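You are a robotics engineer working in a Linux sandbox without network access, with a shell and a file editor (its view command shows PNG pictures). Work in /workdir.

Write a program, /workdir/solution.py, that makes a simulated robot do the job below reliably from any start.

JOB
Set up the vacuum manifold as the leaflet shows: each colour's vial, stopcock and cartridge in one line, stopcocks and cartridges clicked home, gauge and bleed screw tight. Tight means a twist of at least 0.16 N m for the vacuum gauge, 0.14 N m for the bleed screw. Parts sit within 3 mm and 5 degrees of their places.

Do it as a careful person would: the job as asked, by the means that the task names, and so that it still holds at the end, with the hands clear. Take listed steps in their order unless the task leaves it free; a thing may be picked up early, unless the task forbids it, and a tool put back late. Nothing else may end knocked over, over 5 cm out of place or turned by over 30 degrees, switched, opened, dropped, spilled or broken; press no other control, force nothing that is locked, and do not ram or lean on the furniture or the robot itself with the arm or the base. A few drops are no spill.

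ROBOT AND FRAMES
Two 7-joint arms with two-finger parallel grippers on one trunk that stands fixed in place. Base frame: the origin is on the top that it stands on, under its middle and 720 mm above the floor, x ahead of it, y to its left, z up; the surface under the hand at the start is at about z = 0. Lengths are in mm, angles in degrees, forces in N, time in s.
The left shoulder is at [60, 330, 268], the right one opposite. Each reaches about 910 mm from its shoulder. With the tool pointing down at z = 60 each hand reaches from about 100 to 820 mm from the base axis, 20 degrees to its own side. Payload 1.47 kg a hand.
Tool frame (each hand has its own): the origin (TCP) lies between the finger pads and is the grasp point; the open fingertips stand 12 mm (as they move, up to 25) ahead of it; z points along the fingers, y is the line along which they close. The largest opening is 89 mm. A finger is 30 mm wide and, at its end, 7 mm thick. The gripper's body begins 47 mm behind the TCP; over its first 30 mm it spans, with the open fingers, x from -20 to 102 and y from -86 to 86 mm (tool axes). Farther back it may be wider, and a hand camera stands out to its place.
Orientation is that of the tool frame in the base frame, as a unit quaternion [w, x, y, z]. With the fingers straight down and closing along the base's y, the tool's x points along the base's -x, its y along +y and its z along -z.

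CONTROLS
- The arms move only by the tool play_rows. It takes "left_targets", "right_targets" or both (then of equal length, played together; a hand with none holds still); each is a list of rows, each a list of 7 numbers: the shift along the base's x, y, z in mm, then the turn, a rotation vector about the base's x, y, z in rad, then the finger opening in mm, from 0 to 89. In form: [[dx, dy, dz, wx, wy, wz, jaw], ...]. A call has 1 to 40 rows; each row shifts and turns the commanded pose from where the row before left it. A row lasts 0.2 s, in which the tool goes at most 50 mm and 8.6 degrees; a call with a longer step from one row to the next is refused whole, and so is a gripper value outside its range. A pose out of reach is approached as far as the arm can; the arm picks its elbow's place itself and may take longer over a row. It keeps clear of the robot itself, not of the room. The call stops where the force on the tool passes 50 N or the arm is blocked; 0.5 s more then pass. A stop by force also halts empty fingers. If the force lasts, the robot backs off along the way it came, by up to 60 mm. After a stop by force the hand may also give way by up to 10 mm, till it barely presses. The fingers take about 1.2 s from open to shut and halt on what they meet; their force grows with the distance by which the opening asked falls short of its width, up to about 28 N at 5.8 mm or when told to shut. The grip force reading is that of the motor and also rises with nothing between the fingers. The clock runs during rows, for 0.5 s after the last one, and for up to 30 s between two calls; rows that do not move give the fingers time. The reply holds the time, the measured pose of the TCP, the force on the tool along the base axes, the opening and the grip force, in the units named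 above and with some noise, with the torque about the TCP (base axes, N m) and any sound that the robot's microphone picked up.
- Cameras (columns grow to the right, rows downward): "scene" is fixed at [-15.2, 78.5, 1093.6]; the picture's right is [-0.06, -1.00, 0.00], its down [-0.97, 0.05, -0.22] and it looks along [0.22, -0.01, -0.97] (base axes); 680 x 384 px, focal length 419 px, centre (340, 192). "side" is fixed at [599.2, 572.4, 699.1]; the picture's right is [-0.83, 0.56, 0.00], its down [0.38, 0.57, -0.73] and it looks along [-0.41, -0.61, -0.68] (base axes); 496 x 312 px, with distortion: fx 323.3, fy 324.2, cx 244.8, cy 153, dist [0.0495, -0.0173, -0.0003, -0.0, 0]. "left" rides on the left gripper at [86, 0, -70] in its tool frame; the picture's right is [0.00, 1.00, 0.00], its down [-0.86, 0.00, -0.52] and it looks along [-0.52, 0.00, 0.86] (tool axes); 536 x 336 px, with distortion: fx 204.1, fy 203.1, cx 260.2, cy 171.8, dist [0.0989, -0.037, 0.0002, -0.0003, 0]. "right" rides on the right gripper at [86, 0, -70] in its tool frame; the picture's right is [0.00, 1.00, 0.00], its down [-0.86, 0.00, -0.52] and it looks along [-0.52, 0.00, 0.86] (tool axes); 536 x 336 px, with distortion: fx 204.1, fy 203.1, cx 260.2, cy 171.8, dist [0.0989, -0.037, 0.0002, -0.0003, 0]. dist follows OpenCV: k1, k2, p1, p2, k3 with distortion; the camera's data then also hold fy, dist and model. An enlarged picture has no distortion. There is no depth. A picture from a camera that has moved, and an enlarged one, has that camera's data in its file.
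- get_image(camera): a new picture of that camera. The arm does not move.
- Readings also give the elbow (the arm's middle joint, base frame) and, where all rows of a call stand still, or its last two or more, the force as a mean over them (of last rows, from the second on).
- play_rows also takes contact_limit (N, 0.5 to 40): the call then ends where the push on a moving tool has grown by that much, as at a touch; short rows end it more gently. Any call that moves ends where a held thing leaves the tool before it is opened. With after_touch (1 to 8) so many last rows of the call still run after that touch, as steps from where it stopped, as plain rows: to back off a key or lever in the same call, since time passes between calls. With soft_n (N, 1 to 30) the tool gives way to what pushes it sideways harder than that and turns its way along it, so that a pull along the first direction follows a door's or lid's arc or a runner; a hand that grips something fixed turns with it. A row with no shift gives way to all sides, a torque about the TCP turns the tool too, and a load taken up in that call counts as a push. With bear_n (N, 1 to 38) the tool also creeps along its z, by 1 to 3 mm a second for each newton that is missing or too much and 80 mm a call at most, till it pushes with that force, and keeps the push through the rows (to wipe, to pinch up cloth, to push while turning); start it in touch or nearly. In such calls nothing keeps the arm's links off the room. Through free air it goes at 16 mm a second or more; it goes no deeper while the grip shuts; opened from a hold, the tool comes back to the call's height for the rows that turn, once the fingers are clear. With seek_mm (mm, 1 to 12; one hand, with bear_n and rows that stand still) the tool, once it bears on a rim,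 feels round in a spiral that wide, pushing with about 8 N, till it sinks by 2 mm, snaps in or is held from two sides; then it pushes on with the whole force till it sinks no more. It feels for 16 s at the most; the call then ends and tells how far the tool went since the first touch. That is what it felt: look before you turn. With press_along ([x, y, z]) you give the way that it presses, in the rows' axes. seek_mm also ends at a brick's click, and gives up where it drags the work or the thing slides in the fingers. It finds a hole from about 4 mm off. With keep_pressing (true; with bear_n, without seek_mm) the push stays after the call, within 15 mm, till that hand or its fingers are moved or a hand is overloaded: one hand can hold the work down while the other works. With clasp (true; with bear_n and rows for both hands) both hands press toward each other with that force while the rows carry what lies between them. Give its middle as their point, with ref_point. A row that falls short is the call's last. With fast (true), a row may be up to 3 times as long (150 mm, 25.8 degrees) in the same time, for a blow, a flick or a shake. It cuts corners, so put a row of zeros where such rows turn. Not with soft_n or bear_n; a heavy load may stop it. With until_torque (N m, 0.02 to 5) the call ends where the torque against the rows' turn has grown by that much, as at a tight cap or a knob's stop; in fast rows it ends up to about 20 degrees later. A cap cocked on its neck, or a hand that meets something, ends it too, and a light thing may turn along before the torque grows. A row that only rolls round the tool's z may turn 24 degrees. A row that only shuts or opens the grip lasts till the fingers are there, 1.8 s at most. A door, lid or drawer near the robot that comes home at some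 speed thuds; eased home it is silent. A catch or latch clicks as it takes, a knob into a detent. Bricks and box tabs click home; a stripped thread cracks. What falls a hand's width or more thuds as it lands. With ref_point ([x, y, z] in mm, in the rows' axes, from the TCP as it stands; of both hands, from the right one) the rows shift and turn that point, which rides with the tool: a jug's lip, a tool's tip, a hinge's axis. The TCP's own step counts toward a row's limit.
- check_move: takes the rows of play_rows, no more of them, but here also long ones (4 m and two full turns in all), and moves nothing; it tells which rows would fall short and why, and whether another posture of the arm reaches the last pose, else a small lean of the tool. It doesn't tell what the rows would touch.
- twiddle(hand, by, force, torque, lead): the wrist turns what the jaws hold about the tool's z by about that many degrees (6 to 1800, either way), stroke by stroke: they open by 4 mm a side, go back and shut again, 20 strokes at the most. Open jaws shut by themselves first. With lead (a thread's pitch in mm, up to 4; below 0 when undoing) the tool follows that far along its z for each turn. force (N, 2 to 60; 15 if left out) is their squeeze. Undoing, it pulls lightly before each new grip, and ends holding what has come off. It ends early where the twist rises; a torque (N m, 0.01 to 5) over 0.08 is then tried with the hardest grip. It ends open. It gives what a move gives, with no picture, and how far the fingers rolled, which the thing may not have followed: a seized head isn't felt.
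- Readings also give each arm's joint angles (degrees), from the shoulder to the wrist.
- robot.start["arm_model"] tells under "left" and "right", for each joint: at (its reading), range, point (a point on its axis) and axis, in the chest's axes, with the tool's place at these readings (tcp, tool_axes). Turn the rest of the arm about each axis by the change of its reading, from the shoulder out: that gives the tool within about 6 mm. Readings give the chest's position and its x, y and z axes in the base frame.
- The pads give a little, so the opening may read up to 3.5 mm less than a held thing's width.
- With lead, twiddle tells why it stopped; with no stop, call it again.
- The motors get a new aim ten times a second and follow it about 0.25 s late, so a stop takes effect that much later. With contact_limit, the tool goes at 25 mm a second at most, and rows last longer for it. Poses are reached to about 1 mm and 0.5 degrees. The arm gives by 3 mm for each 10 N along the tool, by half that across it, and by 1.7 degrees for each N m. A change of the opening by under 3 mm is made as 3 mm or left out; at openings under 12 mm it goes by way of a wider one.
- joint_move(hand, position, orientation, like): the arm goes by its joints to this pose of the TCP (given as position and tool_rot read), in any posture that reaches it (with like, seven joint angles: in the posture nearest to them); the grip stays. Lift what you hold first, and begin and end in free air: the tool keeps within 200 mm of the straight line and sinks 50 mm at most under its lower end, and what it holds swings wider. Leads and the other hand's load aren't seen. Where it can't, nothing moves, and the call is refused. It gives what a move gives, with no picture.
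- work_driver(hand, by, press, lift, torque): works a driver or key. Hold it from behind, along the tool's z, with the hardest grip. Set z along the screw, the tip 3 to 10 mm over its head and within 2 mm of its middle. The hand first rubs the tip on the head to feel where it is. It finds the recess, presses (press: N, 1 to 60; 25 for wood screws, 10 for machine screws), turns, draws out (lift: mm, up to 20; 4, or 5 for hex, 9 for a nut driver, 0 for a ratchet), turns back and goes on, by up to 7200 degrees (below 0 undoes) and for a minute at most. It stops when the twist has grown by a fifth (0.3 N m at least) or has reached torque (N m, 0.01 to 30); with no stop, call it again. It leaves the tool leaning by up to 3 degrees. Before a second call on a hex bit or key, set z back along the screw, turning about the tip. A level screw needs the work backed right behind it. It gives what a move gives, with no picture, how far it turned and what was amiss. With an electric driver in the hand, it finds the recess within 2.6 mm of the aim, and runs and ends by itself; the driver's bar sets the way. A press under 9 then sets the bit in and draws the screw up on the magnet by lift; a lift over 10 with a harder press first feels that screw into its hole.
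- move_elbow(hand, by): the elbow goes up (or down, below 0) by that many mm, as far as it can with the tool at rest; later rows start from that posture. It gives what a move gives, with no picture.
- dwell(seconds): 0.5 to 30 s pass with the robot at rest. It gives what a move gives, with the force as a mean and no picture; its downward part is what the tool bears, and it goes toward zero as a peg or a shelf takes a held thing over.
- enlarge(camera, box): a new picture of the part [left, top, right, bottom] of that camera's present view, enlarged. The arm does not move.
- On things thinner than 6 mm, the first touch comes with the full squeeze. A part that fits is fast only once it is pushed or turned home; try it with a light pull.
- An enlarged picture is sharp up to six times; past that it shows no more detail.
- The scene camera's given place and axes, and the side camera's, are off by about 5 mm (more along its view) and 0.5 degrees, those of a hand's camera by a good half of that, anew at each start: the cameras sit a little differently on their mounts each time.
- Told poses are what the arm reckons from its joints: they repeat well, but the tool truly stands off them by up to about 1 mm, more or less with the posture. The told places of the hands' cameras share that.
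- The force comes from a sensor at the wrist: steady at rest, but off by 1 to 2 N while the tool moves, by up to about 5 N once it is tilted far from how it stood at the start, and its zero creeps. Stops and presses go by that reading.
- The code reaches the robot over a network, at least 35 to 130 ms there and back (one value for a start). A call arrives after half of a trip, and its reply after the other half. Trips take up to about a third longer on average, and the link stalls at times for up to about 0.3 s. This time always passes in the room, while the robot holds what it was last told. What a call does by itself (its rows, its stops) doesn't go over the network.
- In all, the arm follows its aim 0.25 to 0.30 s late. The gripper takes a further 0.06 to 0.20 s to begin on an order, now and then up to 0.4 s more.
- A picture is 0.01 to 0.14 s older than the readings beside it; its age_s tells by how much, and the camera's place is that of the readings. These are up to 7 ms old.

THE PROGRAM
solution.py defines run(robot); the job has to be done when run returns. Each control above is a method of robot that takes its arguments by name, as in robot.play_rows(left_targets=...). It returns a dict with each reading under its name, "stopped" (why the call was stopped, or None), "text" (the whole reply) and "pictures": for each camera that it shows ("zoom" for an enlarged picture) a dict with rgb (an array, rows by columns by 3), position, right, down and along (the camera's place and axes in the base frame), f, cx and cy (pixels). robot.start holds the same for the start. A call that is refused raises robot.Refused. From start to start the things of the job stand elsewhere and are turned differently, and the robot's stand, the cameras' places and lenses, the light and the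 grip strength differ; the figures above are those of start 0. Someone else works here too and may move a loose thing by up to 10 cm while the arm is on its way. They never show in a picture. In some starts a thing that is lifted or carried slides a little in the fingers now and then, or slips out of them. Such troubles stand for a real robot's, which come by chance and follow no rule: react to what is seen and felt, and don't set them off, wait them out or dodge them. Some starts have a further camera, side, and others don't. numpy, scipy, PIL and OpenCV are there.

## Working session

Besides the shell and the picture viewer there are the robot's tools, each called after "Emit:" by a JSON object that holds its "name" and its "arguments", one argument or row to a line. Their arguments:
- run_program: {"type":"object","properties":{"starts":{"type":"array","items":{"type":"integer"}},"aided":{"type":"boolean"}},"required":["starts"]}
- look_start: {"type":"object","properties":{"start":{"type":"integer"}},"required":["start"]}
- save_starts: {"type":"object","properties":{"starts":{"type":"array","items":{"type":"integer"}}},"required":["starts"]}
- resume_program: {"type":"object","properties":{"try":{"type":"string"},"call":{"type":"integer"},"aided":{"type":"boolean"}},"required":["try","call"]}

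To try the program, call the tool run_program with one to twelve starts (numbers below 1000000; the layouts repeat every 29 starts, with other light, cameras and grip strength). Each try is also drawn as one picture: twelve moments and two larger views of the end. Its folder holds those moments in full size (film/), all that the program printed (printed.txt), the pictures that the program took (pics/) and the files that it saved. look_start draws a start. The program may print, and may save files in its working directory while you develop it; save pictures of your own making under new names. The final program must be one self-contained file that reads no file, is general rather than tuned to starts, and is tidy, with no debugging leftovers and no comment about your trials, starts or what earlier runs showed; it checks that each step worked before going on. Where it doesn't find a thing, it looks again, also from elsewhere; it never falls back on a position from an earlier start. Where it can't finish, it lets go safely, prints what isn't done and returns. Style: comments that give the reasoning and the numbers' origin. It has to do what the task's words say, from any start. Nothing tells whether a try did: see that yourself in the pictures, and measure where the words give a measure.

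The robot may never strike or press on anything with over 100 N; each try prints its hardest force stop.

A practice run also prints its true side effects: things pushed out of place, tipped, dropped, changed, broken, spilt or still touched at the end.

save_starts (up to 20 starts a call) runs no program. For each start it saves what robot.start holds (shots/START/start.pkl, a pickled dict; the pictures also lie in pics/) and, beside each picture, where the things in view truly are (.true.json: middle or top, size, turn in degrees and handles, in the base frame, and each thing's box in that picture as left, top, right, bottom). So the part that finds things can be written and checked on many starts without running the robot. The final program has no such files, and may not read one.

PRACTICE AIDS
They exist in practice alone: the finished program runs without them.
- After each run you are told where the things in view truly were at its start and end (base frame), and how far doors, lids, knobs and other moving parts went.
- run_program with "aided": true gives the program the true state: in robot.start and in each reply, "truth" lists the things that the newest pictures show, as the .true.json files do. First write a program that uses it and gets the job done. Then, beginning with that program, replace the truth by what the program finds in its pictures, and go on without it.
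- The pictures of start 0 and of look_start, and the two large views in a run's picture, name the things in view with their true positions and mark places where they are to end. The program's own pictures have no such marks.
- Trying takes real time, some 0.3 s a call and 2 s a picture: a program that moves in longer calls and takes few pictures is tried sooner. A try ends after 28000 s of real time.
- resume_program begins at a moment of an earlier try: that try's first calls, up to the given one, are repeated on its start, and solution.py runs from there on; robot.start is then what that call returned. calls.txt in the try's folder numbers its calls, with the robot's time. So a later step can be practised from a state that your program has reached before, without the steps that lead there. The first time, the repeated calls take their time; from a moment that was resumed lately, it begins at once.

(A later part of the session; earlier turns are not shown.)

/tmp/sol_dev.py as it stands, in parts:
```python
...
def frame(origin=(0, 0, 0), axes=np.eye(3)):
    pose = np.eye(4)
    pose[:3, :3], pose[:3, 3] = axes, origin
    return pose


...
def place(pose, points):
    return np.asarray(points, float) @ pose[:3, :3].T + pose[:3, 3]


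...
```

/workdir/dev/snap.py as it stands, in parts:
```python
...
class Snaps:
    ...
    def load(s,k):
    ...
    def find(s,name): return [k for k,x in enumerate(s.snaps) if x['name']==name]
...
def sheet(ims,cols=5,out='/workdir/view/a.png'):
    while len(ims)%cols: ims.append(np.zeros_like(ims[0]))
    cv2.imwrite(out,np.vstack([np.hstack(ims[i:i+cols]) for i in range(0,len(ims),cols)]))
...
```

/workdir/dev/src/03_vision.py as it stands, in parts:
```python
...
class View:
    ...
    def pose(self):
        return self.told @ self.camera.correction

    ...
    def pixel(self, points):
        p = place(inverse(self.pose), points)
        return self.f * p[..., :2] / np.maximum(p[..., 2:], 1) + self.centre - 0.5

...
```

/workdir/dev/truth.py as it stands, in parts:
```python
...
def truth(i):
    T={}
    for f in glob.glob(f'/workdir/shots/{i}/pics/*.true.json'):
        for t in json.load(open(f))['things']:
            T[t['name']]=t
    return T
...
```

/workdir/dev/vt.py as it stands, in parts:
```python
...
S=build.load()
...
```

Emit:
{"name": "run_program", "arguments": {
  "starts": [0,1,2,4,6],
  "aided": true
}}

```text
start 0: the program ran to its end; ended at 477 s after 302 calls; force stops 0; side effects: sp cart yellow is still touched; picture: runs/017_start0/film.png
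truly, at the start (base frame, mm): manifold lid middle [131.0, 59.0, 19.0], turned 93.0 degrees; red collection vial middle [347.0, 313.0, 42.0], turned -76.0 degrees; yellow collection vial middle [258.0, 290.0, 42.0], turned -76.0 degrees; green collection vial middle [392.0, 324.0, 42.0], turned -76.0 degrees; blue collection vial middle [303.0, 301.0, 42.0], turned -76.0 degrees; vacuum gauge middle [345.0, -359.0, 19.0], turned -73.0 degrees; bleed screw middle [39.0, -175.0, 15.0], turned -120.0 degrees; red stopcock middle [437.0, 77.0, 6.0], turned -179.0 degrees; yellow stopcock middle [366.0, -88.0, 5.0], turned -163.0 degrees; green stopcock middle [391.0, -331.0, 6.0], turned 29.0 degrees; blue stopcock middle [45.0, -93.0, 6.0], turned 142.0 degrees; red cartridge middle [392.0, 191.0, 9.0], turned 47.0 degrees; yellow cartridge middle [383.0, 8.0, 9.0], turned -164.0 degrees; green cartridge middle [415.0, -79.0, 9.0], turned -135.0 degrees; blue cartridge middle [106.0, -154.0, 9.0], turned 15.0 degrees; leaflet middle [559.0, 60.0, 133.0], turned -90.0 degrees
truly, at the end (base frame, mm): manifold lid middle [131.0, 59.0, 19.0], turned 93.0 degrees; red collection vial middle [273.0, 123.0, 45.0], turned -111.0 degrees; yellow collection vial middle [273.0, 81.0, 45.0], turned 10.0 degrees; green collection vial middle [275.0, 38.0, 46.0], turned 160.0 degrees; blue collection vial middle [274.0, -4.0, 45.0], turned -83.0 degrees; vacuum gauge middle [345.0, -359.0, 19.0], turned -73.0 degrees; bleed screw middle [39.0, -175.0, 15.0], turned -120.0 degrees; red stopcock middle [437.0, 77.0, 6.0], turned -179.0 degrees; yellow stopcock middle [366.0, -88.0, 5.0], turned -163.0 degrees; green stopcock middle [391.0, -331.0, 6.0], turned 29.0 degrees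; blue stopcock middle [45.0, -93.0, 6.0], turned 142.0 degrees; red cartridge middle [392.0, 191.0, 9.0], turned 47.0 degrees; yellow cartridge middle [330.0, -196.0, 175.0], turned -96.0 degrees; green cartridge middle [415.0, -79.0, 9.0], turned -135.0 degrees; blue cartridge middle [106.0, -154.0, 9.0], turned 15.0 degrees; fittings holder middle [270.0, -195.0, 8.0], turned -90.0 degrees
the yellow vial doesn't sit right
the blue vial doesn't sit right
the green vial doesn't sit right
the red vial doesn't sit right
the green vial has slid in the fingers
the green vial doesn't sit right
the other hand didn't get the yellow vial right
the other hand didn't get the yellow vial right
dev stop

start 1: the program ran to its end; ended at 521 s after 377 calls; force stops 0; side effects: sp cart blue is still touched; picture: runs/017_start1/film.png
truly, at the start (base frame, mm): manifold lid middle [273.0, 419.0, 19.0], turned 9.0 degrees; red collection vial middle [306.0, 530.0, 42.0], turned -87.0 degrees; yellow collection vial middle [214.0, 526.0, 42.0], turned -87.0 degrees; green collection vial middle [352.0, 533.0, 42.0], turned -87.0 degrees; blue collection vial middle [260.0, 528.0, 42.0], turned -87.0 degrees; vacuum gauge middle [89.0, 65.0, 19.0], turned 83.0 degrees; bleed screw middle [408.0, 157.0, 15.0], turned -58.0 degrees; red stopcock middle [171.0, 93.0, 5.0], turned -61.0 degrees; yellow stopcock middle [453.0, 54.0, 6.0], turned -36.0 degrees; green stopcock middle [71.0, -82.0, 6.0], turned -83.0 degrees; blue stopcock middle [479.0, 177.0, 6.0], turned 163.0 degrees; red cartridge middle [216.0, 238.0, 9.0], turned 82.0 degrees; yellow cartridge middle [424.0, -142.0, 9.0], turned -70.0 degrees; green cartridge middle [471.0, -56.0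, 9.0], turned -109.0 degrees; blue cartridge middle [349.0, -212.0, 9.0], turned -32.0 degrees; vial holder middle [283.0, 529.0, 13.0], turned -87.0 degrees
truly, at the end (base frame, mm): manifold lid middle [273.0, 419.0, 19.0], turned 9.0 degrees; red collection vial middle [323.0, 273.0, 45.0], turned 12.0 degrees; yellow collection vial middle [323.0, 231.0, 45.0], turned 151.0 degrees; green collection vial middle [324.0, 189.0, 45.0], turned 168.0 degrees; blue collection vial middle [323.0, 147.0, 46.0], turned -2.0 degrees; vacuum gauge middle [89.0, 65.0, 19.0], turned 83.0 degrees; bleed screw middle [408.0, 157.0, 15.0], turned -58.0 degrees; red stopcock middle [171.0, 93.0, 5.0], turned -61.0 degrees; yellow stopcock middle [453.0, 54.0, 6.0], turned -36.0 degrees; green stopcock middle [71.0, -82.0, 6.0], turned -83.0 degrees; blue stopcock middle [479.0, 177.0, 6.0], turned 163.0 degrees; red cartridge middle [216.0, 238.0, 9.0], turned 82.0 degrees; yellow cartridge middle [424.0, -142.0, 9.0], turned -70.0 degrees; green cartridge middle [471.0, -56.0, 9.0], turned -109.0 degrees; blue cartridge middle [330.0, 4.0, 245.0], turned -38.0 degrees; fittings holder middle [320.0, -45.0, 8.0], turned -90.0 degrees
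the yellow vial doesn't sit right
the blue vial doesn't sit right
the green vial doesn't sit right
the blue vial has slid in the fingers
the blue vial doesn't sit right
the other hand didn't get the blue vial right
the other hand didn't get the blue vial right
the other hand didn't get the blue vial right
dev stop

start 2: the program ran to its end; ended at 969 s after 531 calls; force stops 0; side effects: sp cock red is still touched; picture: runs/017_start2/film.png
truly, at the start (base frame, mm): manifold lid middle [272.0, 415.0, 19.0], turned 11.0 degrees; red collection vial middle [273.0, 575.0, 42.0], turned -69.0 degrees; yellow collection vial middle [187.0, 541.0, 42.0], turned -69.0 degrees; green collection vial middle [316.0, 592.0, 42.0], turned -69.0 degrees; blue collection vial middle [230.0, 558.0, 42.0], turned -69.0 degrees; vacuum gauge middle [448.0, 34.0, 19.0], turned -115.0 degrees; bleed screw middle [458.0, 180.0, 15.0], turned 87.0 degrees; red stopcock middle [338.0, -223.0, 6.0], turned 80.0 degrees; yellow stopcock middle [138.0, 6.0, 6.0], turned -75.0 degrees; green stopcock middle [574.0, -30.0, 6.0], turned 165.0 degrees; blue stopcock middle [387.0, 290.0, 5.0], turned 31.0 degrees; red cartridge middle [142.0, 123.0, 9.0], turned 43.0 degrees; yellow cartridge middle [473.0, -174.0, 9.0], turned 168.0 degrees; green cartridge middle [212.0, 192.0, 9.0], turned 13.0 degrees; blue cartridge middle [171.0, 59.0, 9.0], turned -3.0 degrees; fittings holder middle [320.0, -45.0, 8.0], turned -90.0 degrees
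truly, at the end (base frame, mm): manifold lid middle [330.0, 210.0, 105.0], turned -90.0 degrees; red collection vial middle [323.0, 273.0, 45.0], turned 24.0 degrees; yellow collection vial middle [323.0, 231.0, 45.0], turned -162.0 degrees; green collection vial middle [323.0, 189.0, 45.0], turned -125.0 degrees; blue collection vial middle [324.0, 147.0, 45.0], turned -35.0 degrees; vacuum gauge middle [323.0, 316.0, 122.0], turned 145.0 degrees; bleed screw middle [324.0, 104.0, 118.0], turned 51.0 degrees; red stopcock middle [330.0, -100.0, 170.0], turned 114.0 degrees; yellow stopcock middle [138.0, 6.0, 6.0], turned -75.0 degrees; green stopcock middle [574.0, -30.0, 6.0], turned 165.0 degrees; blue stopcock middle [387.0, 290.0, 5.0], turned 31.0 degrees; red cartridge middle [142.0, 123.0, 9.0], turned 43.0 degrees; yellow cartridge middle [473.0, -174.0, 9.0], turned 168.0 degrees; green cartridge middle [212.0, 192.0, 9.0], turned 13.0 degrees; blue cartridge middle [171.0, 59.0, 9.0], turned -3.0 degrees; fittings holder middle [320.0, -45.0, 8.0], turned -90.0 degrees
the yellow vial doesn't sit right
the yellow vial isn't where it was
the yellow vial has slid in the fingers
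the yellow vial doesn't sit right
joint_move was refused: it found no way there; nothing moved
the yellow vial has slid in the fingers
the other hand didn't get the red stopcock right
the other hand didn't get the red stopcock right
dev stop

start 4: the program ran to its end; ended at 560 s after 373 calls; force stops 0; side effects: sp cart blue is still touched; picture: runs/017_start4/film.png
truly, at the start (base frame, mm): manifold lid middle [291.0, 222.0, 19.0], turned 7.0 degrees; red collection vial middle [397.0, 376.0, 42.0], turned -76.0 degrees; yellow collection vial middle [308.0, 353.0, 42.0], turned -76.0 degrees; green collection vial middle [442.0, 387.0, 42.0], turned -76.0 degrees; blue collection vial middle [352.0, 364.0, 42.0], turned -76.0 degrees; vacuum gauge middle [328.0, -390.0, 19.0], turned -179.0 degrees; bleed screw middle [471.0, -120.0, 15.0], turned -152.0 degrees; red stopcock middle [109.0, -225.0, 6.0], turned 161.0 degrees; yellow stopcock middle [510.0, -305.0, 5.0], turned 93.0 degrees; green stopcock middle [440.0, 132.0, 6.0], turned -35.0 degrees; blue stopcock middle [68.0, -79.0, 6.0], turned -12.0 degrees; red cartridge middle [444.0, 15.0, 9.0], turned 68.0 degrees; yellow cartridge middle [442.0, -91.0, 9.0], turned -76.0 degrees; green cartridge middle [141.0, -187.0, 9.0], turned -77.0 degrees; blue cartridge middle [402.0, -147.0, 9.0], turned 79.0 degrees; leaflet middle [605.0, 23.0, 133.0], turned -89.0 degrees
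truly, at the end (base frame, mm): manifold lid middle [291.0, 222.0, 19.0], turned 7.0 degrees; red collection vial middle [324.0, 74.0, 45.0], turned 0.0 degrees; yellow collection vial middle [324.0, 32.0, 45.0], turned -161.0 degrees; green collection vial middle [323.0, -9.0, 45.0], turned -17.0 degrees; blue collection vial middle [323.0, -52.0, 45.0], turned -33.0 degrees; vacuum gauge middle [328.0, -390.0, 19.0], turned -179.0 degrees; bleed screw middle [471.0, -120.0, 15.0], turned -152.0 degrees; red stopcock middle [109.0, -225.0, 6.0], turned 161.0 degrees; yellow stopcock middle [510.0, -305.0, 5.0], turned 93.0 degrees; green stopcock middle [440.0, 132.0, 6.0], turned -35.0 degrees; blue stopcock middle [68.0, -79.0, 6.0], turned -12.0 degrees; red cartridge middle [444.0, 15.0, 9.0], turned 68.0 degrees; yellow cartridge middle [442.0, -91.0, 9.0], turned -76.0 degrees; green cartridge middle [141.0, -187.0, 9.0], turned -77.0 degrees; blue cartridge middle [330.0, -105.0, 175.0], turned 36.0 degrees; manifold tank middle [330.0, 11.0, 46.0], turned -90.0 degrees
the red vial doesn't sit right
the blue vial doesn't sit right
the red vial has slid in the fingers
the other hand didn't get the blue vial right
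the other hand didn't get the blue vial right
the other hand didn't get the blue vial right
the other hand didn't get the blue vial right
the other hand didn't get the blue vial right
dev stop

start 6: the program ran to its end; ended at 493 s after 312 calls; force stops 0; side effects: sp cart green is still touched; picture: runs/017_start6/film.png
truly, at the start (base frame, mm): manifold lid middle [171.0, 72.0, 19.0], turned -72.0 degrees; red collection vial middle [349.0, 310.0, 42.0], turned -86.0 degrees; yellow collection vial middle [257.0, 304.0, 42.0], turned -86.0 degrees; green collection vial middle [395.0, 313.0, 42.0], turned -86.0 degrees; blue collection vial middle [303.0, 307.0, 42.0], turned -86.0 degrees; vacuum gauge middle [117.0, -113.0, 19.0], turned 126.0 degrees; bleed screw middle [499.0, -332.0, 15.0], turned 68.0 degrees; red stopcock middle [183.0, -171.0, 6.0], turned -66.0 degrees; yellow stopcock middle [291.0, -439.0, 6.0], turned -48.0 degrees; green stopcock middle [489.0, -222.0, 5.0], turned -47.0 degrees; blue stopcock middle [167.0, -258.0, 6.0], turned 81.0 degrees; red cartridge middle [425.0, -1.0, 9.0], turned 170.0 degrees; yellow cartridge middle [239.0, -94.0, 9.0], turned -175.0 degrees; green cartridge middle [438.0, -95.0, 9.0], turned 60.0 degrees; blue cartridge middle [234.0, -140.0, 9.0], turned -19.0 degrees; fittings holder middle [320.0, -295.0, 8.0], turned -90.0 degrees
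truly, at the end (base frame, mm): manifold lid middle [171.0, 72.0, 19.0], turned -72.0 degrees; red collection vial middle [397.0, 180.0, 37.0], turned 0.0 degrees; yellow collection vial middle [327.0, -9.0, 45.0], turned -120.0 degrees; green collection vial middle [326.0, -50.0, 45.0], turned 105.0 degrees; blue collection vial middle [324.0, -93.0, 45.0], turned 18.0 degrees; vacuum gauge middle [117.0, -113.0, 19.0], turned 126.0 degrees; bleed screw middle [499.0, -332.0, 15.0], turned 68.0 degrees; red stopcock middle [183.0, -171.0, 6.0], turned -66.0 degrees; yellow stopcock middle [291.0, -439.0, 6.0], turned -48.0 degrees; green stopcock middle [489.0, -222.0, 5.0], turned -47.0 degrees; blue stopcock middle [167.0, -258.0, 6.0], turned 81.0 degrees; red cartridge middle [425.0, -1.0, 9.0], turned 170.0 degrees; yellow cartridge middle [239.0, -94.0, 9.0], turned -175.0 degrees; green cartridge middle [330.0, 203.0, 177.0], turned -112.0 degrees; blue cartridge middle [234.0, -140.0, 9.0], turned -19.0 degrees; vial holder middle [326.0, 308.0, 13.0], turned -86.0 degrees
joint_move was refused: it found no way there; nothing moved
joint_move was refused: it found no way there; nothing moved
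the red vial doesn't sit right
the green vial doesn't sit right
the green vial isn't where it was
the manifold has moved
the red vial has slid in the fingers
the other hand didn't get the green vial right
dev stop
```

```bash
cd /workdir; sed -n '/vial holder/,$p' runs/017_start0/log.txt | grep -v "joint {" | cut -c1-250 | head -75
```

```text
vial holder [[325.2, 306.0, -0.0] z[0.0, 0.0, 1.0] x[-0.97, -0.25, 0.0]] [[325.7, 307.3, 0.0] z[0.0, 0.0, 1.0] x[-0.97, -0.24, 0.0]]
@5 locate
locate yellow vial 0.67 [[257.4, 289.4, 115.8] z[0.017, 0.016, -1.0] x[1.0, -0.01, 0.02]] 0.66 [[258.3, 290.5, 5.0] z[-0.0, 0.0, 1.0] x[1.0, -0.04, 0.0]]
@6 locate
locate blue vial 0.44 [[301.8, 300.8, 99.1] z[0.024, 0.017, -1.0] x[1.0, -0.02, 0.02]] 0.68 [[303.1, 301.5, 5.0] z[-0.0, 0.0, 1.0] x[0.94, 0.35, -0.0]]
@7 track
track vial holder 0.3 [[325.4, 309.1, -0.0] z[0.0, 0.0, 1.0] x[-0.96, -0.26, 0.0]] moved 3.13 pic #50
@8 picking took 1.8
PICK yellow vial right set in cost 0.3 tool [[258.3, 290.5, 88.1] z[0.0, -0.0, -1.0] x[0.04, 1.0, -0.0]] w 16.5 30.5 grip [[-0.0, 0.0, 83.1] z[0.0, -0.0, -1.0] x[0.0, 1.0, -0.0]] pic #50 err [0.3, 0.5, -0.0] tilt 0/0 yaw -76.0
   . 94.3 #51 r play_  [170.2, 8.8, 178.1] F [0.6, 0.0, -0.2] gap 30.4 
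   . 100.4 #55 r play_  [258.3, 290.7, 153.5] F [0.5, -0.7, -0.4] gap 30.4 
@9 track
track yellow vial 0.81 [[258.4, 292.0, 5.0] z[0.0, 0.0, 1.0] x[1.0, -0.04, -0.0]] moved 1.48 pic #56 err [0.4, 2.0, -0.0] tilt 0/0 yaw -76.0
   . 101.4 #57 r play_  [258.8, 291.5, 143.0] F [0.4, 0.1, 0.0] gap 30.4 
   . 105.6 #58 r play_ {'contact_limit': 4} [258.5, 291.5, 88.1] F [0.4, 0.1, -0.2] gap 30.0 
   . 107.0 #59 r play_  [258.4, 291.4, 87.4] F [0.7, -0.2, -0.3] gap 16.0 
   . 108.5 #60 r play_  [258.2, 291.3, 144.0] F [0.0, -0.2, -0.8] gap 16.0 
@10 seating took 0.1
SET yellow vial right [[274.9, 80.8, 90.4] z[0.003, -0.0, -1.0] x[-1.0, 0.0, -0.0]] cost 0.0
   . 114.4 #64 r play_  [274.2, 80.9, 194.6] F [0.4, -0.4, -0.6] gap 15.6 
@11 track
track tank 0.89 [[279.5, 60.9, -0.0] z[-0.0, 0.0, 1.0] x[-0.0, -1.0, 0.0]] moved 1.42 pic #65 err [-0.5, 0.9, -0.0] tilt 0/0 yaw -90.0
@12 fit_grip
fit_grip yellow vial 1 0.6 tip,top moved [[3.47, 0.35, 1.24], [0.08, 0.17, 1.32]] grip [[4.3, 0.4, 83.6] z[-0.049, -0.002, -0.999] x[-0.0, 1.0, -0.0]] pic #66 err [2.8, 0.4, -2.1] tilt 3/14 yaw 9.0
@13 fit_grip
fit_grip yellow vial 2 0.51 tip,top moved [[2.74, -0.12, 0.09], [1.4, 0.16, 0.11]] grip [[3.6, -0.1, 82.5] z[-0.021, 0.004, -1.0] x[-0.0, 1.0, 0.0]] pic #70 err [2.9, -0.2, -1.1] tilt 1/14 yaw 9.0
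   . 125.2 #73 r play_  [275.9, 81.5, 194.1] F [0.2, -0.2, -0.4] gap 15.6 
   . 130.1 #74 r play_ {'contact_limit': 4} [275.4, 81.6, 127.0] F [0.4, -0.4, -0.1] gap 15.6 
   . 130.9 #75 r play_  [275.4, 81.7, 127.3] F [0.4, -0.4, 0.0] gap 15.6 
   . 136.1 #76 r play_ {'bear_n': 5, 'soft_n': 2} [276.3, 82.2, 123.4] F [1.0, -1.1, 4.9] gap 15.6 
  light [1.18, 0.81, 32.85]
   . 152.9 #77 r play_ {'bear_n': 9, 'seek_mm': 4} [280.5, 81.6, 98.5] F [0.2, 0.1, 0.2] gap 15.2 ['the right tool went since the first touch: [4.4, -0.5, -25.0]', 'stopped in row 5 (right hand): it sank and bears again, or is held from two sides; th
  seek [5.71, -0.66, 7.94]
   . 154.1 #78 r play_  [280.5, 81.7, 98.4] F [0.2, -0.2, -0.4] gap 29.6 
   . 155.2 #79 r play_  [280.5, 81.3, 126.8] F [0.7, -0.1, -0.2] gap 29.6 
@14 track
track yellow vial 0.67 [[270.0, 82.5, 8.0] z[0.0, 0.0, 1.0] x[0.0, 1.0, -0.0]] moved 3.59 pic #80 err [-3.0, 1.5, -0.0] tilt 0/1 yaw 10.0
CONFIRM yellow vial True 3.59
SETBACK the yellow vial doesn't sit right
@15 locate
locate blue vial 0.56 [[301.9, 300.6, 115.6] z[0.023, 0.015, -1.0] x[1.0, -0.02, 0.02]] 0.7 [[303.3, 301.4, 5.0] z[-0.0, -0.0, 1.0] x[0.99, 0.12, 0.0]]
@16 locate
locate red vial 0.71 [[348.2, 312.3, 115.7] z[-0.002, 0.006, -1.0] x[0.99, -0.15, -0.0]] 0.78 [[348.2, 312.6, 5.0] z[-0.0, -0.0, 1.0] x[0.99, -0.1, 0.0]]
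@17 track
track vial holder 0.37 [[326.9, 306.9, -0.0] z[-0.0, 0.0, 1.0] x[-0.97, -0.24, -0.0]] moved 2.61 pic #84
@18 picking took 1.6
PICK blue vial right set in cost 0.3 tool [[303.3, 301.4, 88.1] z[-0.0, 0.0, -1.0] x[0.99, 0.12, 0.0]] w 16.5 30.5 grip [[0.0, -0.0, 83.1] z[-0.0, 0.0, -1.0] x[1.0, -0.0, -0.0]] pic #84 err [0.3, 0.4, -0.0] tilt 0/0 yaw -76.0
   . 162.7 #85 r play_  [280.7, 81.4, 126.6] F [0.6, -0.3, -0.4] gap 29.6 
   . 170.3 #89 r play_  [302.4, 301.0, 152.7] F [0.5, -0.3, 0.4] gap 29.6 
@19 track
track blue vial 0.78 [[303.2, 302.1, 5.0] z[-0.0, -0.0, 1.0] x[0.99, 0.12, 0.0]] moved 0.71 pic #90 err [0.2, 1.1, -0.0] tilt 0/0 yaw -76.0
   . 171.4 #91 r play_  [303.5, 302.5, 143.4] F [0.6, -0.4, 0.2] gap 29.6 
   . 175.6 #92 r play_ {'contact_limit': 4} [303.4, 302.9, 87.6] F [0.3, -0.4, 0.0] gap 29.6 
   . 177.1 #93 r play_  [303.4, 302.9, 87.7] F [0.4, -0.3, 0.1] gap 16.0 
   . 178.6 #94 r play_  [303.6, 303.0, 143.4] F [0.6, -0.2, -0.6] gap 16.0 
@20 seating took 0.1
SET blue vial right [[273.6, -1.7, 90.7] z[-0.0, -0.004, -1.0] x[1.0, -0.0, -0.0]] cost 0.0
   . 182.0 #97 r play_  [274.5, -1.5, 195.5] F [0.5, 0.1, -0.4] gap 16.0 
@21 track
track tank 0.91 [[280.4, 60.5, -0.0] z[-0.0, -0.0, 1.0] x[-0.0, -1.0, -0.0]] moved 0.99 pic #98 err [0.4, 0.5, -0.0] tilt 0/0 yaw -90.0
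@22 fit_grip
fit_grip blue vial 1 0.73 tip,top moved [[-4.64, 0.09, 2.54], [-1.54, -0.54, 2.61]] grip [[-4.9, 0.1, 85.2] z[0.042, -0.004, -0.999] x[1.0, 0.0, 0.04]] pic #99 err [-1.9, 0.5, -2.8] tilt 2/1 yaw -83.0
@23 NOWAY the left arm has no clear way
@24 NOWAY the left arm has no clear way
@25 fit_grip
fit_grip blue vial 2 0.51 tip,top moved [[-1.08, 0.33, -0.15], [0.29, -0.21, -0.14]] grip [[-1.3, 0.3, 82.6] z[0.018, -0.003, -1.0] x[1.0, 0.0, 0.02]] pic #103 err [0.6, 0.1, -0.2] tilt 1/1 yaw -83.0
   . 196.3 #106 r play_  [273.6, -2.4, 194.3] F [0.5, 0.1, -0.5] gap 16.0 
   . 201.1 #107 r play_ {'contact_limit': 4} [273.6, -1.9, 126.7] F [0.0, -0.2, -0.2] gap 16.0 
   . 201.9 #108 r play_  [273.6, -1.9, 126.8] F [0.0, -0.2, -0.2] gap 16.0 
   . 207.0 #109 r play_ {'bear_n': 5, 'soft_n': 2} [274.6, -2.0, 90.8] F [-0.2, -0.4, 4.1] gap 16.0 
  light [0.28, 0.17, 0.23]
   . 207.8 #110 r play_  [274.6, -2.3, 90.8] F [0.1, 0.6, 2.3] gap 16.0 
   . 208.6 #111 r play_  [274.6, -2.5, 90.8] F [0.1, 1.0, 2.5] gap 16.0 
   . 209.5 #112 r play_  [274.6, -2.8, 90.6] F [0.2, 0.0, 0.7] gap 16.0 
   . 210.7 #113 r play_  [274.5, -2.8, 90.5] F [0.1, -0.3, 0.0] gap 30.0 
```

```bash
cd /workdir && python dev/snap.py 017_start0:9,12,13,14,19,22,25,5 | cut -c1-220; python - <<'E'
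import sys; sys.path.insert(0,'/workdir/dev')
from snap import *
R=Snaps('017_start0')
for k in (9,11,12,13,14): print(k,R.snaps[k]['world']['truth'].get('yellow vial'))
E
```

```text
track yellow vial 0.81 [[258.4, 292.0, 5.0] z[0.0, 0.0, 1.0] x[1.0, -0.04, -0.0]] moved 1.48 pic #56 err [0.4, 2.0, -0.0] tilt 0/0 yaw -76.0
fit_grip yellow vial 1 0.6 tip,top moved [[3.47, 0.35, 1.24], [0.08, 0.17, 1.32]] grip [[4.3, 0.4, 83.6] z[-0.049, -0.002, -0.999] x[-0.0, 1.0, -0.0]] pic #66 err [2.8, 0.4, -2.1] tilt 3/14 yaw 9.0
fit_grip yellow vial 2 0.51 tip,top moved [[2.74, -0.12, 0.09], [1.4, 0.16, 0.11]] grip [[3.6, -0.1, 82.5] z[-0.021, 0.004, -1.0] x[-0.0, 1.0, 0.0]] pic #70 err [2.9, -0.2, -1.1] tilt 1/14 yaw 9.0
track yellow vial 0.67 [[270.0, 82.5, 8.0] z[0.0, 0.0, 1.0] x[0.0, 1.0, -0.0]] moved 3.59 pic #80 err [-3.0, 1.5, -0.0] tilt 0/1 yaw 10.0
track blue vial 0.78 [[303.2, 302.1, 5.0] z[-0.0, -0.0, 1.0] x[0.99, 0.12, 0.0]] moved 0.71 pic #90 err [0.2, 1.1, -0.0] tilt 0/0 yaw -76.0
fit_grip blue vial 1 0.73 tip,top moved [[-4.64, 0.09, 2.54], [-1.54, -0.54, 2.61]] grip [[-4.9, 0.1, 85.2] z[0.042, -0.004, -0.999] x[1.0, 0.0, 0.04]] pic #99 err [-1.9, 0.5, -2.8] tilt 2/1 yaw -83.0
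fit_grip blue vial 2 0.51 tip,top moved [[-1.08, 0.33, -0.15], [0.29, -0.21, -0.14]] grip [[-1.3, 0.3, 82.6] z[0.018, -0.003, -1.0] x[1.0, 0.0, 0.02]] pic #103 err [0.6, 0.1, -0.2] tilt 1/1 yaw -83.0
locate yellow vial 0.67 [[257.4, 289.4, 115.8] z[0.017, 0.016, -1.0] x[1.0, -0.01, 0.02]] 0.66 [[258.3, 290.5, 5.0] z[-0.0, 0.0, 1.0] x[1.0, -0.04, 0.0]]
9 {'name': 'yellow collection vial', 'centre': [258.0, 290.0, 42.0], 'size': [16.0, 16.0, 74.0], 'yaw': -76.0, 'tilt': 0, 'foot_top_z': [5.0, 79.0]}
11 {'name': 'yellow collection vial', 'centre': [269.0, 81.0, 150.0], 'size': [16.0, 16.0, 74.0], 'yaw': 9.0, 'tilt': 14, 'foot_top_z': [112.0, 188.0]}
12 {'name': 'yellow collection vial', 'centre': [269.0, 81.0, 150.0], 'size': [16.0, 16.0, 74.0], 'yaw': 9.0, 'tilt': 14, 'foot_top_z': [112.0, 188.0]}
13 {'name': 'yellow collection vial', 'centre': [269.0, 81.0, 150.0], 'size': [16.0, 16.0, 74.0], 'yaw': 9.0, 'tilt': 14, 'foot_top_z': [111.0, 188.0]}
14 {'name': 'yellow collection vial', 'centre': [273.0, 81.0, 45.0], 'size': [16.0, 16.0, 74.0], 'yaw': 10.0, 'tilt': 1, 'foot_top_z': [8.0, 82.0]}
```

View /workdir/view/a.png

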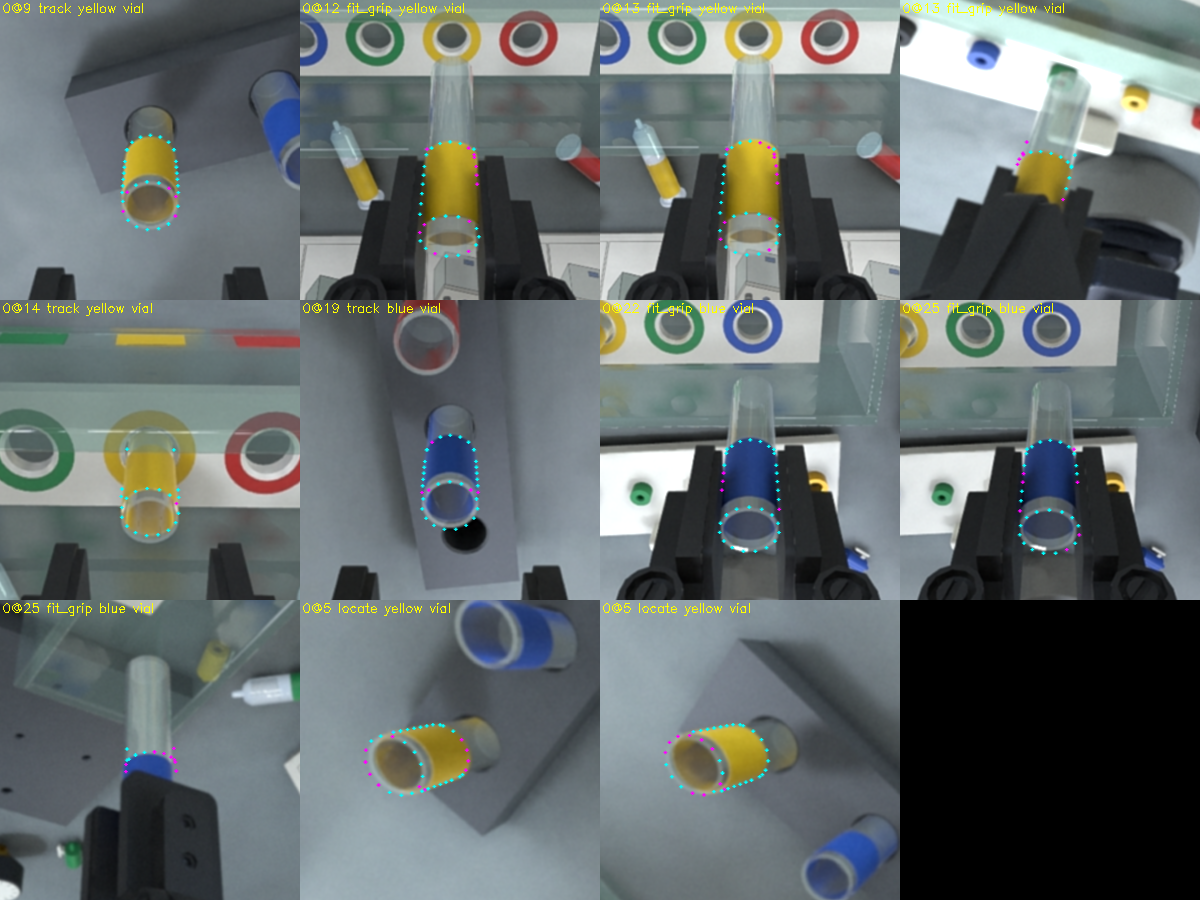

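```bash
cd /workdir && python - <<'E'
import sys; sys.path.insert(0,'/workdir/dev')
from snap import *
ims=[]
for d,ks in (('017_start0',(13,25)),):
    R=Snaps(d)
    for k in ks:
        f,a,kw=R.load(k)
        for v in a[1]:
            im=cv2.imread(v.files[0]); h,w=im.shape[:2]
            c=v.pixel(S.place(a[0].pose@a[0].grip,(0,0,37))).astype(int)
            x0=int(np.clip(c[0]-100,0,w-200))
            ims.append(cv2.resize(im[:,x0:x0+200],None,fx=2,fy=2,interpolation=cv2.INTER_CUBIC))
sheet(ims,4)
E
for s in 0 1 2 4 6; do echo == $s; grep -E "fit_grip .* [12] 0|CONFIRM|SETBACK|light|seek|firm" runs/017_start$s/log.txt | grep -v "   \. " | sed -e 's/grip \[\[.*\]\] pic/pic/' | cut -c1-170 | head -24; done
```

```text
== 0
fit_grip yellow vial 1 0.6 tip,top moved [[3.47, 0.35, 1.24], [0.08, 0.17, 1.32]] pic #66 err [2.8, 0.4, -2.1] tilt 3/14 yaw 9.0
fit_grip yellow vial 2 0.51 tip,top moved [[2.74, -0.12, 0.09], [1.4, 0.16, 0.11]] pic #70 err [2.9, -0.2, -1.1] tilt 1/14 yaw 9.0
  light [1.18, 0.81, 32.85]
  seek [5.71, -0.66, 7.94]
CONFIRM yellow vial True 3.59
SETBACK the yellow vial doesn't sit right
fit_grip blue vial 1 0.73 tip,top moved [[-4.64, 0.09, 2.54], [-1.54, -0.54, 2.61]] pic #99 err [-1.9, 0.5, -2.8] tilt 2/1 yaw -83.0
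fit_grip blue vial 2 0.51 tip,top moved [[-1.08, 0.33, -0.15], [0.29, -0.21, -0.14]] pic #103 err [0.6, 0.1, -0.2] tilt 1/1 yaw -83.0
  light [0.28, 0.17, 0.23]
CONFIRM blue vial True 4.19
SETBACK the blue vial doesn't sit right
fit_grip green vial 1 0.68 tip,top moved [[-0.18, -0.52, 0.02], [0.17, -0.42, 0.03]] pic #136 err [-0.1, -1.0, 0.2] tilt 0/1 yaw -22.0
  light [0.9, -0.45, -0.43]
CONFIRM green vial True 3.54
SETBACK the green vial doesn't sit right
fit_grip red vial 1 0.64 tip,top moved [[-2.3, 0.1, -0.82], [0.23, -0.5, -0.78]] pic #165 err [0.8, -0.4, -0.8] tilt 2/0 yaw -106.0
fit_grip red vial 2 0.61 tip,top moved [[-1.92, 0.73, -0.48], [-0.18, -0.35, -0.45]] pic #170 err [0.7, 0.2, -1.1] tilt 1/0 yaw -106.0
  light [0.54, 1.74, 13.16]
CONFIRM red vial True 4.73
SETBACK the red vial doesn't sit right
fit_grip green vial 1 0.73 tip,top moved [[-9.57, 0.03, -3.33], [1.99, -0.12, -2.4]] pic #198 err [-2.0, -0.7, 0.2] tilt 9/1 yaw -23.0
fit_grip green vial 2 0.58 tip,top moved [[-9.92, -0.19, -3.44], [2.14, -0.32, -2.42]] pic #202 err [-2.3, -0.6, 0.1] tilt 9/1 yaw -23.0
SETBACK the green vial has slid in the fingers
fit_grip green vial 1 0.62 tip,top moved [[0.57, -0.23, 0.22], [-0.16, -0.5, 0.1]] pic #210 err [2.3, -1.0, -0.5] tilt 1/10 yaw 156.0
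== 1
fit_grip yellow vial 1 0.75 tip,top moved [[-1.87, -0.23, -0.35], [0.51, -0.88, -0.56]] pic #74 err [-0.1, 0.2, 0.1] tilt 2/0 yaw 162.0
  light [0.7, -0.49, 0.3]
CONFIRM yellow vial True 3.68
SETBACK the yellow vial doesn't sit right
fit_grip blue vial 1 0.67 tip,top moved [[0.5, 0.28, 0.08], [-0.32, 0.34, 0.08]] pic #102 err [-0.2, -0.5, 0.1] tilt 1/0 yaw -12.0
  light [0.54, 0.08, -0.27]
CONFIRM blue vial True 3.53
SETBACK the blue vial doesn't sit right
fit_grip red vial 1 0.75 tip,top moved [[0.28, -0.35, -0.15], [-0.75, -0.23, -0.14]] pic #131 err [0.4, -0.2, 0.1] tilt 1/0 yaw 12.0
  light [1.41, 0.07, -0.05]
CONFIRM red vial True 2.84
fit_grip green vial 1 0.7 tip,top moved [[0.4, 0.54, 0.09], [-0.21, 0.37, 0.09]] pic #160 err [0.2, -0.1, -0.4] tilt 0/0 yaw 157.0
  light [0.94, 0.26, -0.09]
CONFIRM green vial True 3.53
SETBACK the green vial doesn't sit right
fit_grip yellow vial 1 0.72 tip,top moved [[-9.63, 0.57, 0.76], [-0.72, 0.17, 1.32]] pic #186 err [3.4, 0.0, -3.7] tilt 7/0 yaw 152.0
fit_grip yellow vial 2 0.55 tip,top moved [[-2.17, 1.48, -1.61], [2.18, 0.08, -1.47]] pic #191 err [-1.8, 1.1, -1.5] tilt 4/0 yaw 152.0
  light [-0.04, 0.74, -1.34]
CONFIRM yellow vial True 2.96
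fit_grip blue vial 1 0.79 tip,top moved [[-8.29, -0.02, -2.87], [1.51, -0.27, -2.16]] pic #220 err [-2.2, 0.8, -0.4] tilt 8/0 yaw -17.0
fit_grip blue vial 2 0.65 tip,top moved [[-8.34, -0.0, -3.18], [1.91, -0.26, -2.4]] pic #224 err [-1.9, 0.8, -0.0] tilt 8/0 yaw -17.0
SETBACK the blue vial has slid in the fingers
fit_grip blue vial 1 0.8 tip,top moved [[0.22, 0.24, 0.13], [0.15, 0.02, 0.12]] pic #232 err [-2.2, 0.5, -1.2] tilt 0/9 yaw -17.0
  light [-0.24, -0.13, 32.78]
== 2
fit_grip green vial 1 0.63 tip,top moved [[0.98, 0.29, 0.36], [-0.14, 0.19, 0.36]] pic #75 err [0.8, 0.2, -0.2] tilt 1/1 yaw -125.0
  light [0.33, 0.11, -0.37]
CONFIRM green vial True 0.71
fit_grip red vial 1 0.68 tip,top moved [[0.25, 0.07, -0.06], [-0.48, 0.02, -0.06]] pic #103 err [0.8, -0.1, -0.1] tilt 1/1 yaw 24.0
  light [0.83, -0.02, 0.25]
CONFIRM red vial True 0.31
fit_grip yellow vial 1 0.74 tip,top moved [[1.19, -0.33, 0.15], [-0.57, -0.12, 0.36]] pic #130 err [0.5, -0.2, -0.8] tilt 1/0 yaw -71.0
  light [0.63, 0.17, -0.46]
CONFIRM yellow vial True 4.5
SETBACK the yellow vial doesn't sit right
fit_grip blue vial 1 0.63 tip,top moved [[-0.0, -0.11, -0.21], [-0.59, -0.05, -0.21]] pic #158 err [0.6, 0.4, 0.1] tilt 0/1 yaw -35.0
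  light [0.17, -0.37, 0.4]
CONFIRM blue vial True 0.72
SETBACK the yellow vial isn't where it was
fit_grip yellow vial 1 0.64 tip,top moved [[-0.33, 0.04, -1.4], [-3.28, -0.31, -1.32]] pic #204 err [0.6, -0.1, -1.8] tilt 2/1 yaw -74.0
fit_grip yellow vial 2 0.64 tip,top moved [[-8.25, 0.96, -2.28], [1.31, -0.55, -1.7]] pic #207 err [2.0, -0.6, -1.3] tilt 8/1 yaw -74.0
SETBACK the yellow vial has slid in the fingers
fit_grip yellow vial 1 0.68 tip,top moved [[0.23, 0.29, 0.13], [0.12, 0.79, 0.1]] pic #214 err [-2.4, -0.1, -1.4] tilt 0/8 yaw 105.0
  light [-0.7, 1.0, 31.84]
  seek [-1.48, 0.85, -1.6]
CONFIRM yellow vial True 4.53
SETBACK the yellow vial doesn't sit right
SETBACK joint_move was refused: it found no way there; nothing moved
fit_grip yellow vial 1 0.61 tip,top moved [[-2.62, -0.05, -0.85], [0.55, 0.01, -0.77]] pic #362 err [4.0, 1.0, -2.4] tilt 2/6 yaw -55.0
== 4
fit_grip yellow vial 1 0.67 tip,top moved [[-1.16, -0.33, -0.46], [0.13, -0.12, -0.31]] pic #65 err [0.9, -0.0, 0.5] tilt 1/0 yaw -161.0
  light [0.34, 0.5, 0.15]
CONFIRM yellow vial True 2.83
fit_grip green vial 1 0.66 tip,top moved [[0.4, 0.56, 0.14], [-0.13, 0.42, 0.14]] pic #94 err [-0.4, -0.2, -0.2] tilt 0/1 yaw -16.0
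  light [0.18, -0.39, -0.04]
CONFIRM green vial True 0.33
fit_grip red vial 1 0.7 tip,top moved [[-0.34, 0.4, -0.2], [-0.3, 0.44, -0.2]] pic #123 err [0.7, -0.6, 0.5] tilt 0/1 yaw 3.0
  light [1.24, -0.49, -0.01]
CONFIRM red vial True 3.91
SETBACK the red vial doesn't sit right
fit_grip blue vial 1 0.69 tip,top moved [[-0.01, 0.91, -0.03], [-0.18, 0.62, -0.02]] pic #152 err [0.2, -0.7, 0.0] tilt 0/1 yaw -32.0
  light [0.24, -0.54, 0.02]
CONFIRM blue vial True 3.81
SETBACK the blue vial doesn't sit right
fit_grip red vial 1 0.77 tip,top moved [[16.91, -0.06, 2.3], [-0.82, 0.41, 0.31]] pic #184 err [4.2, 0.2, -10.4] tilt 14/19 yaw 0.0
fit_grip red vial 2 0.6 tip,top moved [[28.75, -0.25, -4.5], [-0.55, 0.05, -5.48]] pic #189 err [-0.2, 0.0, -3.2] tilt 23/19 yaw 0.0
SETBACK the red vial has slid in the fingers
fit_grip red vial 1 0.75 tip,top moved [[-1.33, 0.52, -0.13], [0.52, 0.41, -0.42]] pic #198 err [1.1, 0.2, -2.1] tilt 2/4 yaw 0.0
  light [0.34, -0.07, -2.15]
CONFIRM red vial True 0.15
fit_grip blue vial 2 0.51 tip,top moved [[0.62, 0.28, 1.33], [0.61, 0.37, 0.44]] pic #260 err [6.6, -149.2, 125.0] tilt 44/0 yaw -33.0
SETBACK the other hand didn't get the blue vial right
fit_grip blue vial 2 0.51 tip,top moved [[0.48, -0.21, -0.66], [0.48, -0.23, -0.36]] pic #275 err [6.9, 252.2, 125.5] tilt 44/0 yaw -33.0
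SETBACK the other hand didn't get the blue vial right
== 6
SETBACK joint_move was refused: it found no way there; nothing moved
SETBACK joint_move was refused: it found no way there; nothing moved
fit_grip yellow vial 1 0.69 tip,top moved [[-8.5, 0.46, -2.45], [2.94, -0.05, -1.55]] pic #88 err [-0.0, -0.4, 1.6] tilt 9/0 yaw -121.0
fit_grip yellow vial 2 0.58 tip,top moved [[-6.46, 0.76, -0.09], [-0.4, 0.25, 0.17]] pic #93 err [-0.8, -0.7, 0.6] tilt 5/0 yaw -121.0
  light [0.1, -0.03, 33.3]
  seek [0.97, 1.23, -0.18]
CONFIRM yellow vial True 0.56
fit_grip blue vial 1 0.69 tip,top moved [[0.03, 0.5, -0.14], [-0.47, -0.12, -0.13]] pic #123 err [0.8, -0.0, -0.1] tilt 1/1 yaw 20.0
  light [0.5, 0.5, 0.53]
CONFIRM blue vial True 2.88
fit_grip red vial 1 0.71 tip,top moved [[0.7, 0.01, 0.24], [-0.13, 0.26, 0.24]] pic #153 err [0.3, 0.7, -0.6] tilt 1/0 yaw 6.0
  light [0.78, -0.76, -0.44]
CONFIRM red vial True 3.27
SETBACK the red vial doesn't sit right
fit_grip green vial 1 0.73 tip,top moved [[-0.49, -0.17, -0.34], [-0.45, -0.17, -0.34]] pic #182 err [-0.1, -0.4, 0.7] tilt 0/1 yaw 106.0
  light [-0.14, -0.14, 0.34]
CONFIRM green vial True 3.61
SETBACK the green vial doesn't sit right
SETBACK the green vial isn't where it was
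SETBACK the manifold has moved
fit_grip red vial 1 0.77 tip,top moved [[-23.35, -0.39, -4.64], [1.89, 0.12, -0.85]] pic #266 err [4.8, -0.2, -5.7] tilt 20/16 yaw 2.0
fit_grip red vial 2 0.65 tip,top moved [[-23.76, -0.79, -5.51], [2.77, 0.38, -1.27]] pic #270 err [4.6, -0.2, -5.0] tilt 21/16 yaw 2.0
SETBACK the red vial has slid in the fingers
fit_grip green vial 2 0.51 tip,top moved [[-0.24, 1.47, -4.96], [-0.33, -0.36, -1.88]] pic #303 err [4.4, 247.7, 127.0] tilt 47/0 yaw 105.0
```

View /workdir/view/a.png

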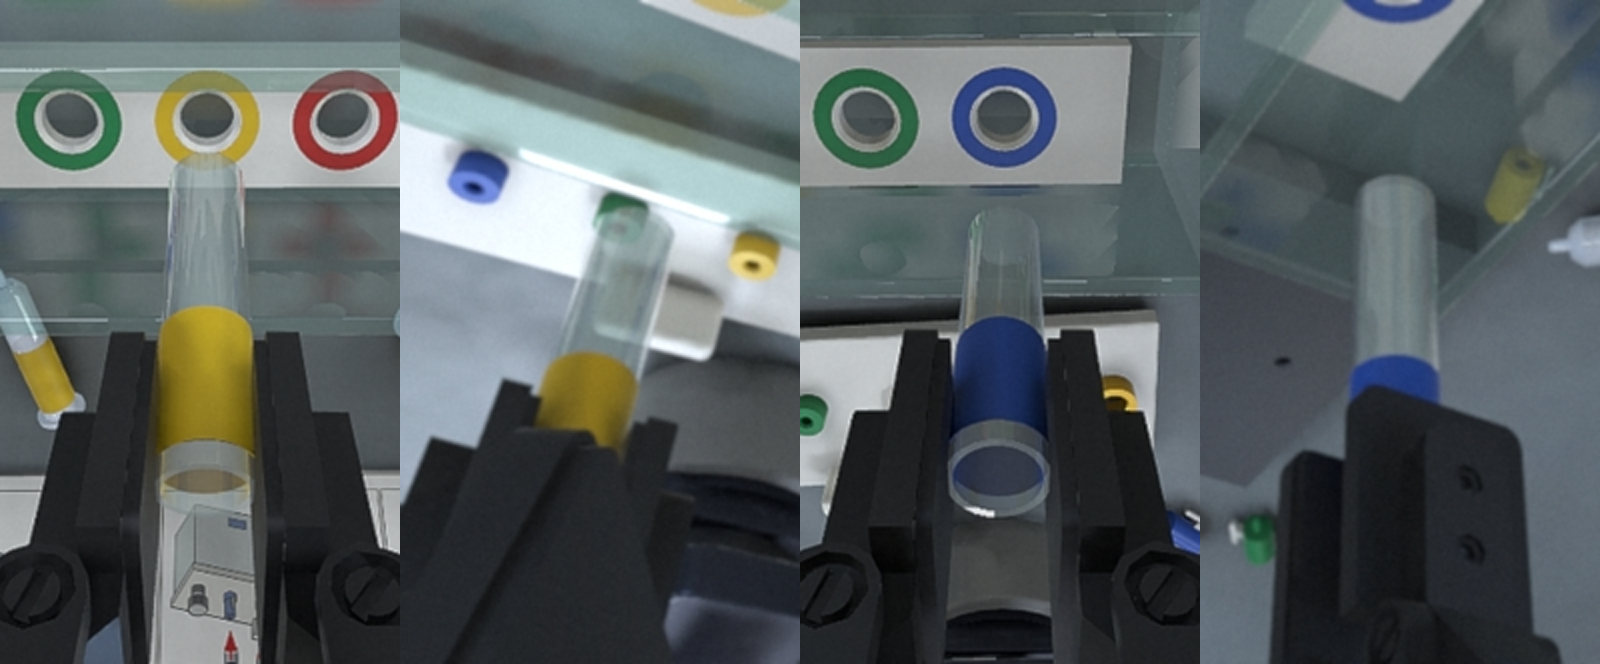

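```bash
cd /workdir && cat > dev/ring.py <<'E'
from snap import *
def circles(v,pose,rings,size=400,span=50,at=55,gain=1.3):
    c=S.place(pose,(0,0,at)); uv=v.pixel(c); mm=(c-v.eye)@v.pose[:3,2]/v.f; k=size/(span/mm)
    M=np.array([[k,0,size/2-k*uv[0]],[0,k,size/2-k*uv[1]]])
    im=np.clip(cv2.warpAffine(v.rgb,M,(size,size),flags=cv2.INTER_CUBIC)*gain,0,255).astype(np.uint8)[...,::-1].copy()
    a=np.radians(np.arange(0,360,15))
    for r,z,col in rings:
        for q in v.pixel(S.place(pose,np.c_[r*np.cos(a),r*np.sin(a),a*0+z])):
            cv2.circle(im,tuple(np.round((M@[*q,1])*8).astype(int)),9,col,-1,cv2.LINE_AA,3)
    return im
E
python - <<'E'
import sys; sys.path.insert(0,'/workdir/dev')
from ring import *
ims=[]
R=Snaps('017_start0')
rings=[(8,74,(255,255,0)),(8.2,68,(255,0,255)),(8.2,43,(0,255,0)),(8,0,(0,0,255))]
for k in (9,19,15,16,14):
    f,a,kw=R.load(k); t=R.truth[a[0].name]
    for v in a[1]:
        ims.append(circles(v,S.frame(np.array(t['centre'])-(0,0,37)),rings))
R=Snaps('017_start1')
for k in R.find('fit_grip')[:4]:
    f,a,kw=R.load(k); arm=a[0]
    ims.append(circles(a[1][0],arm.pose@arm.grip,rings,span=75,at=45))
sheet(ims,4)
E
```

```text
(no output)
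```

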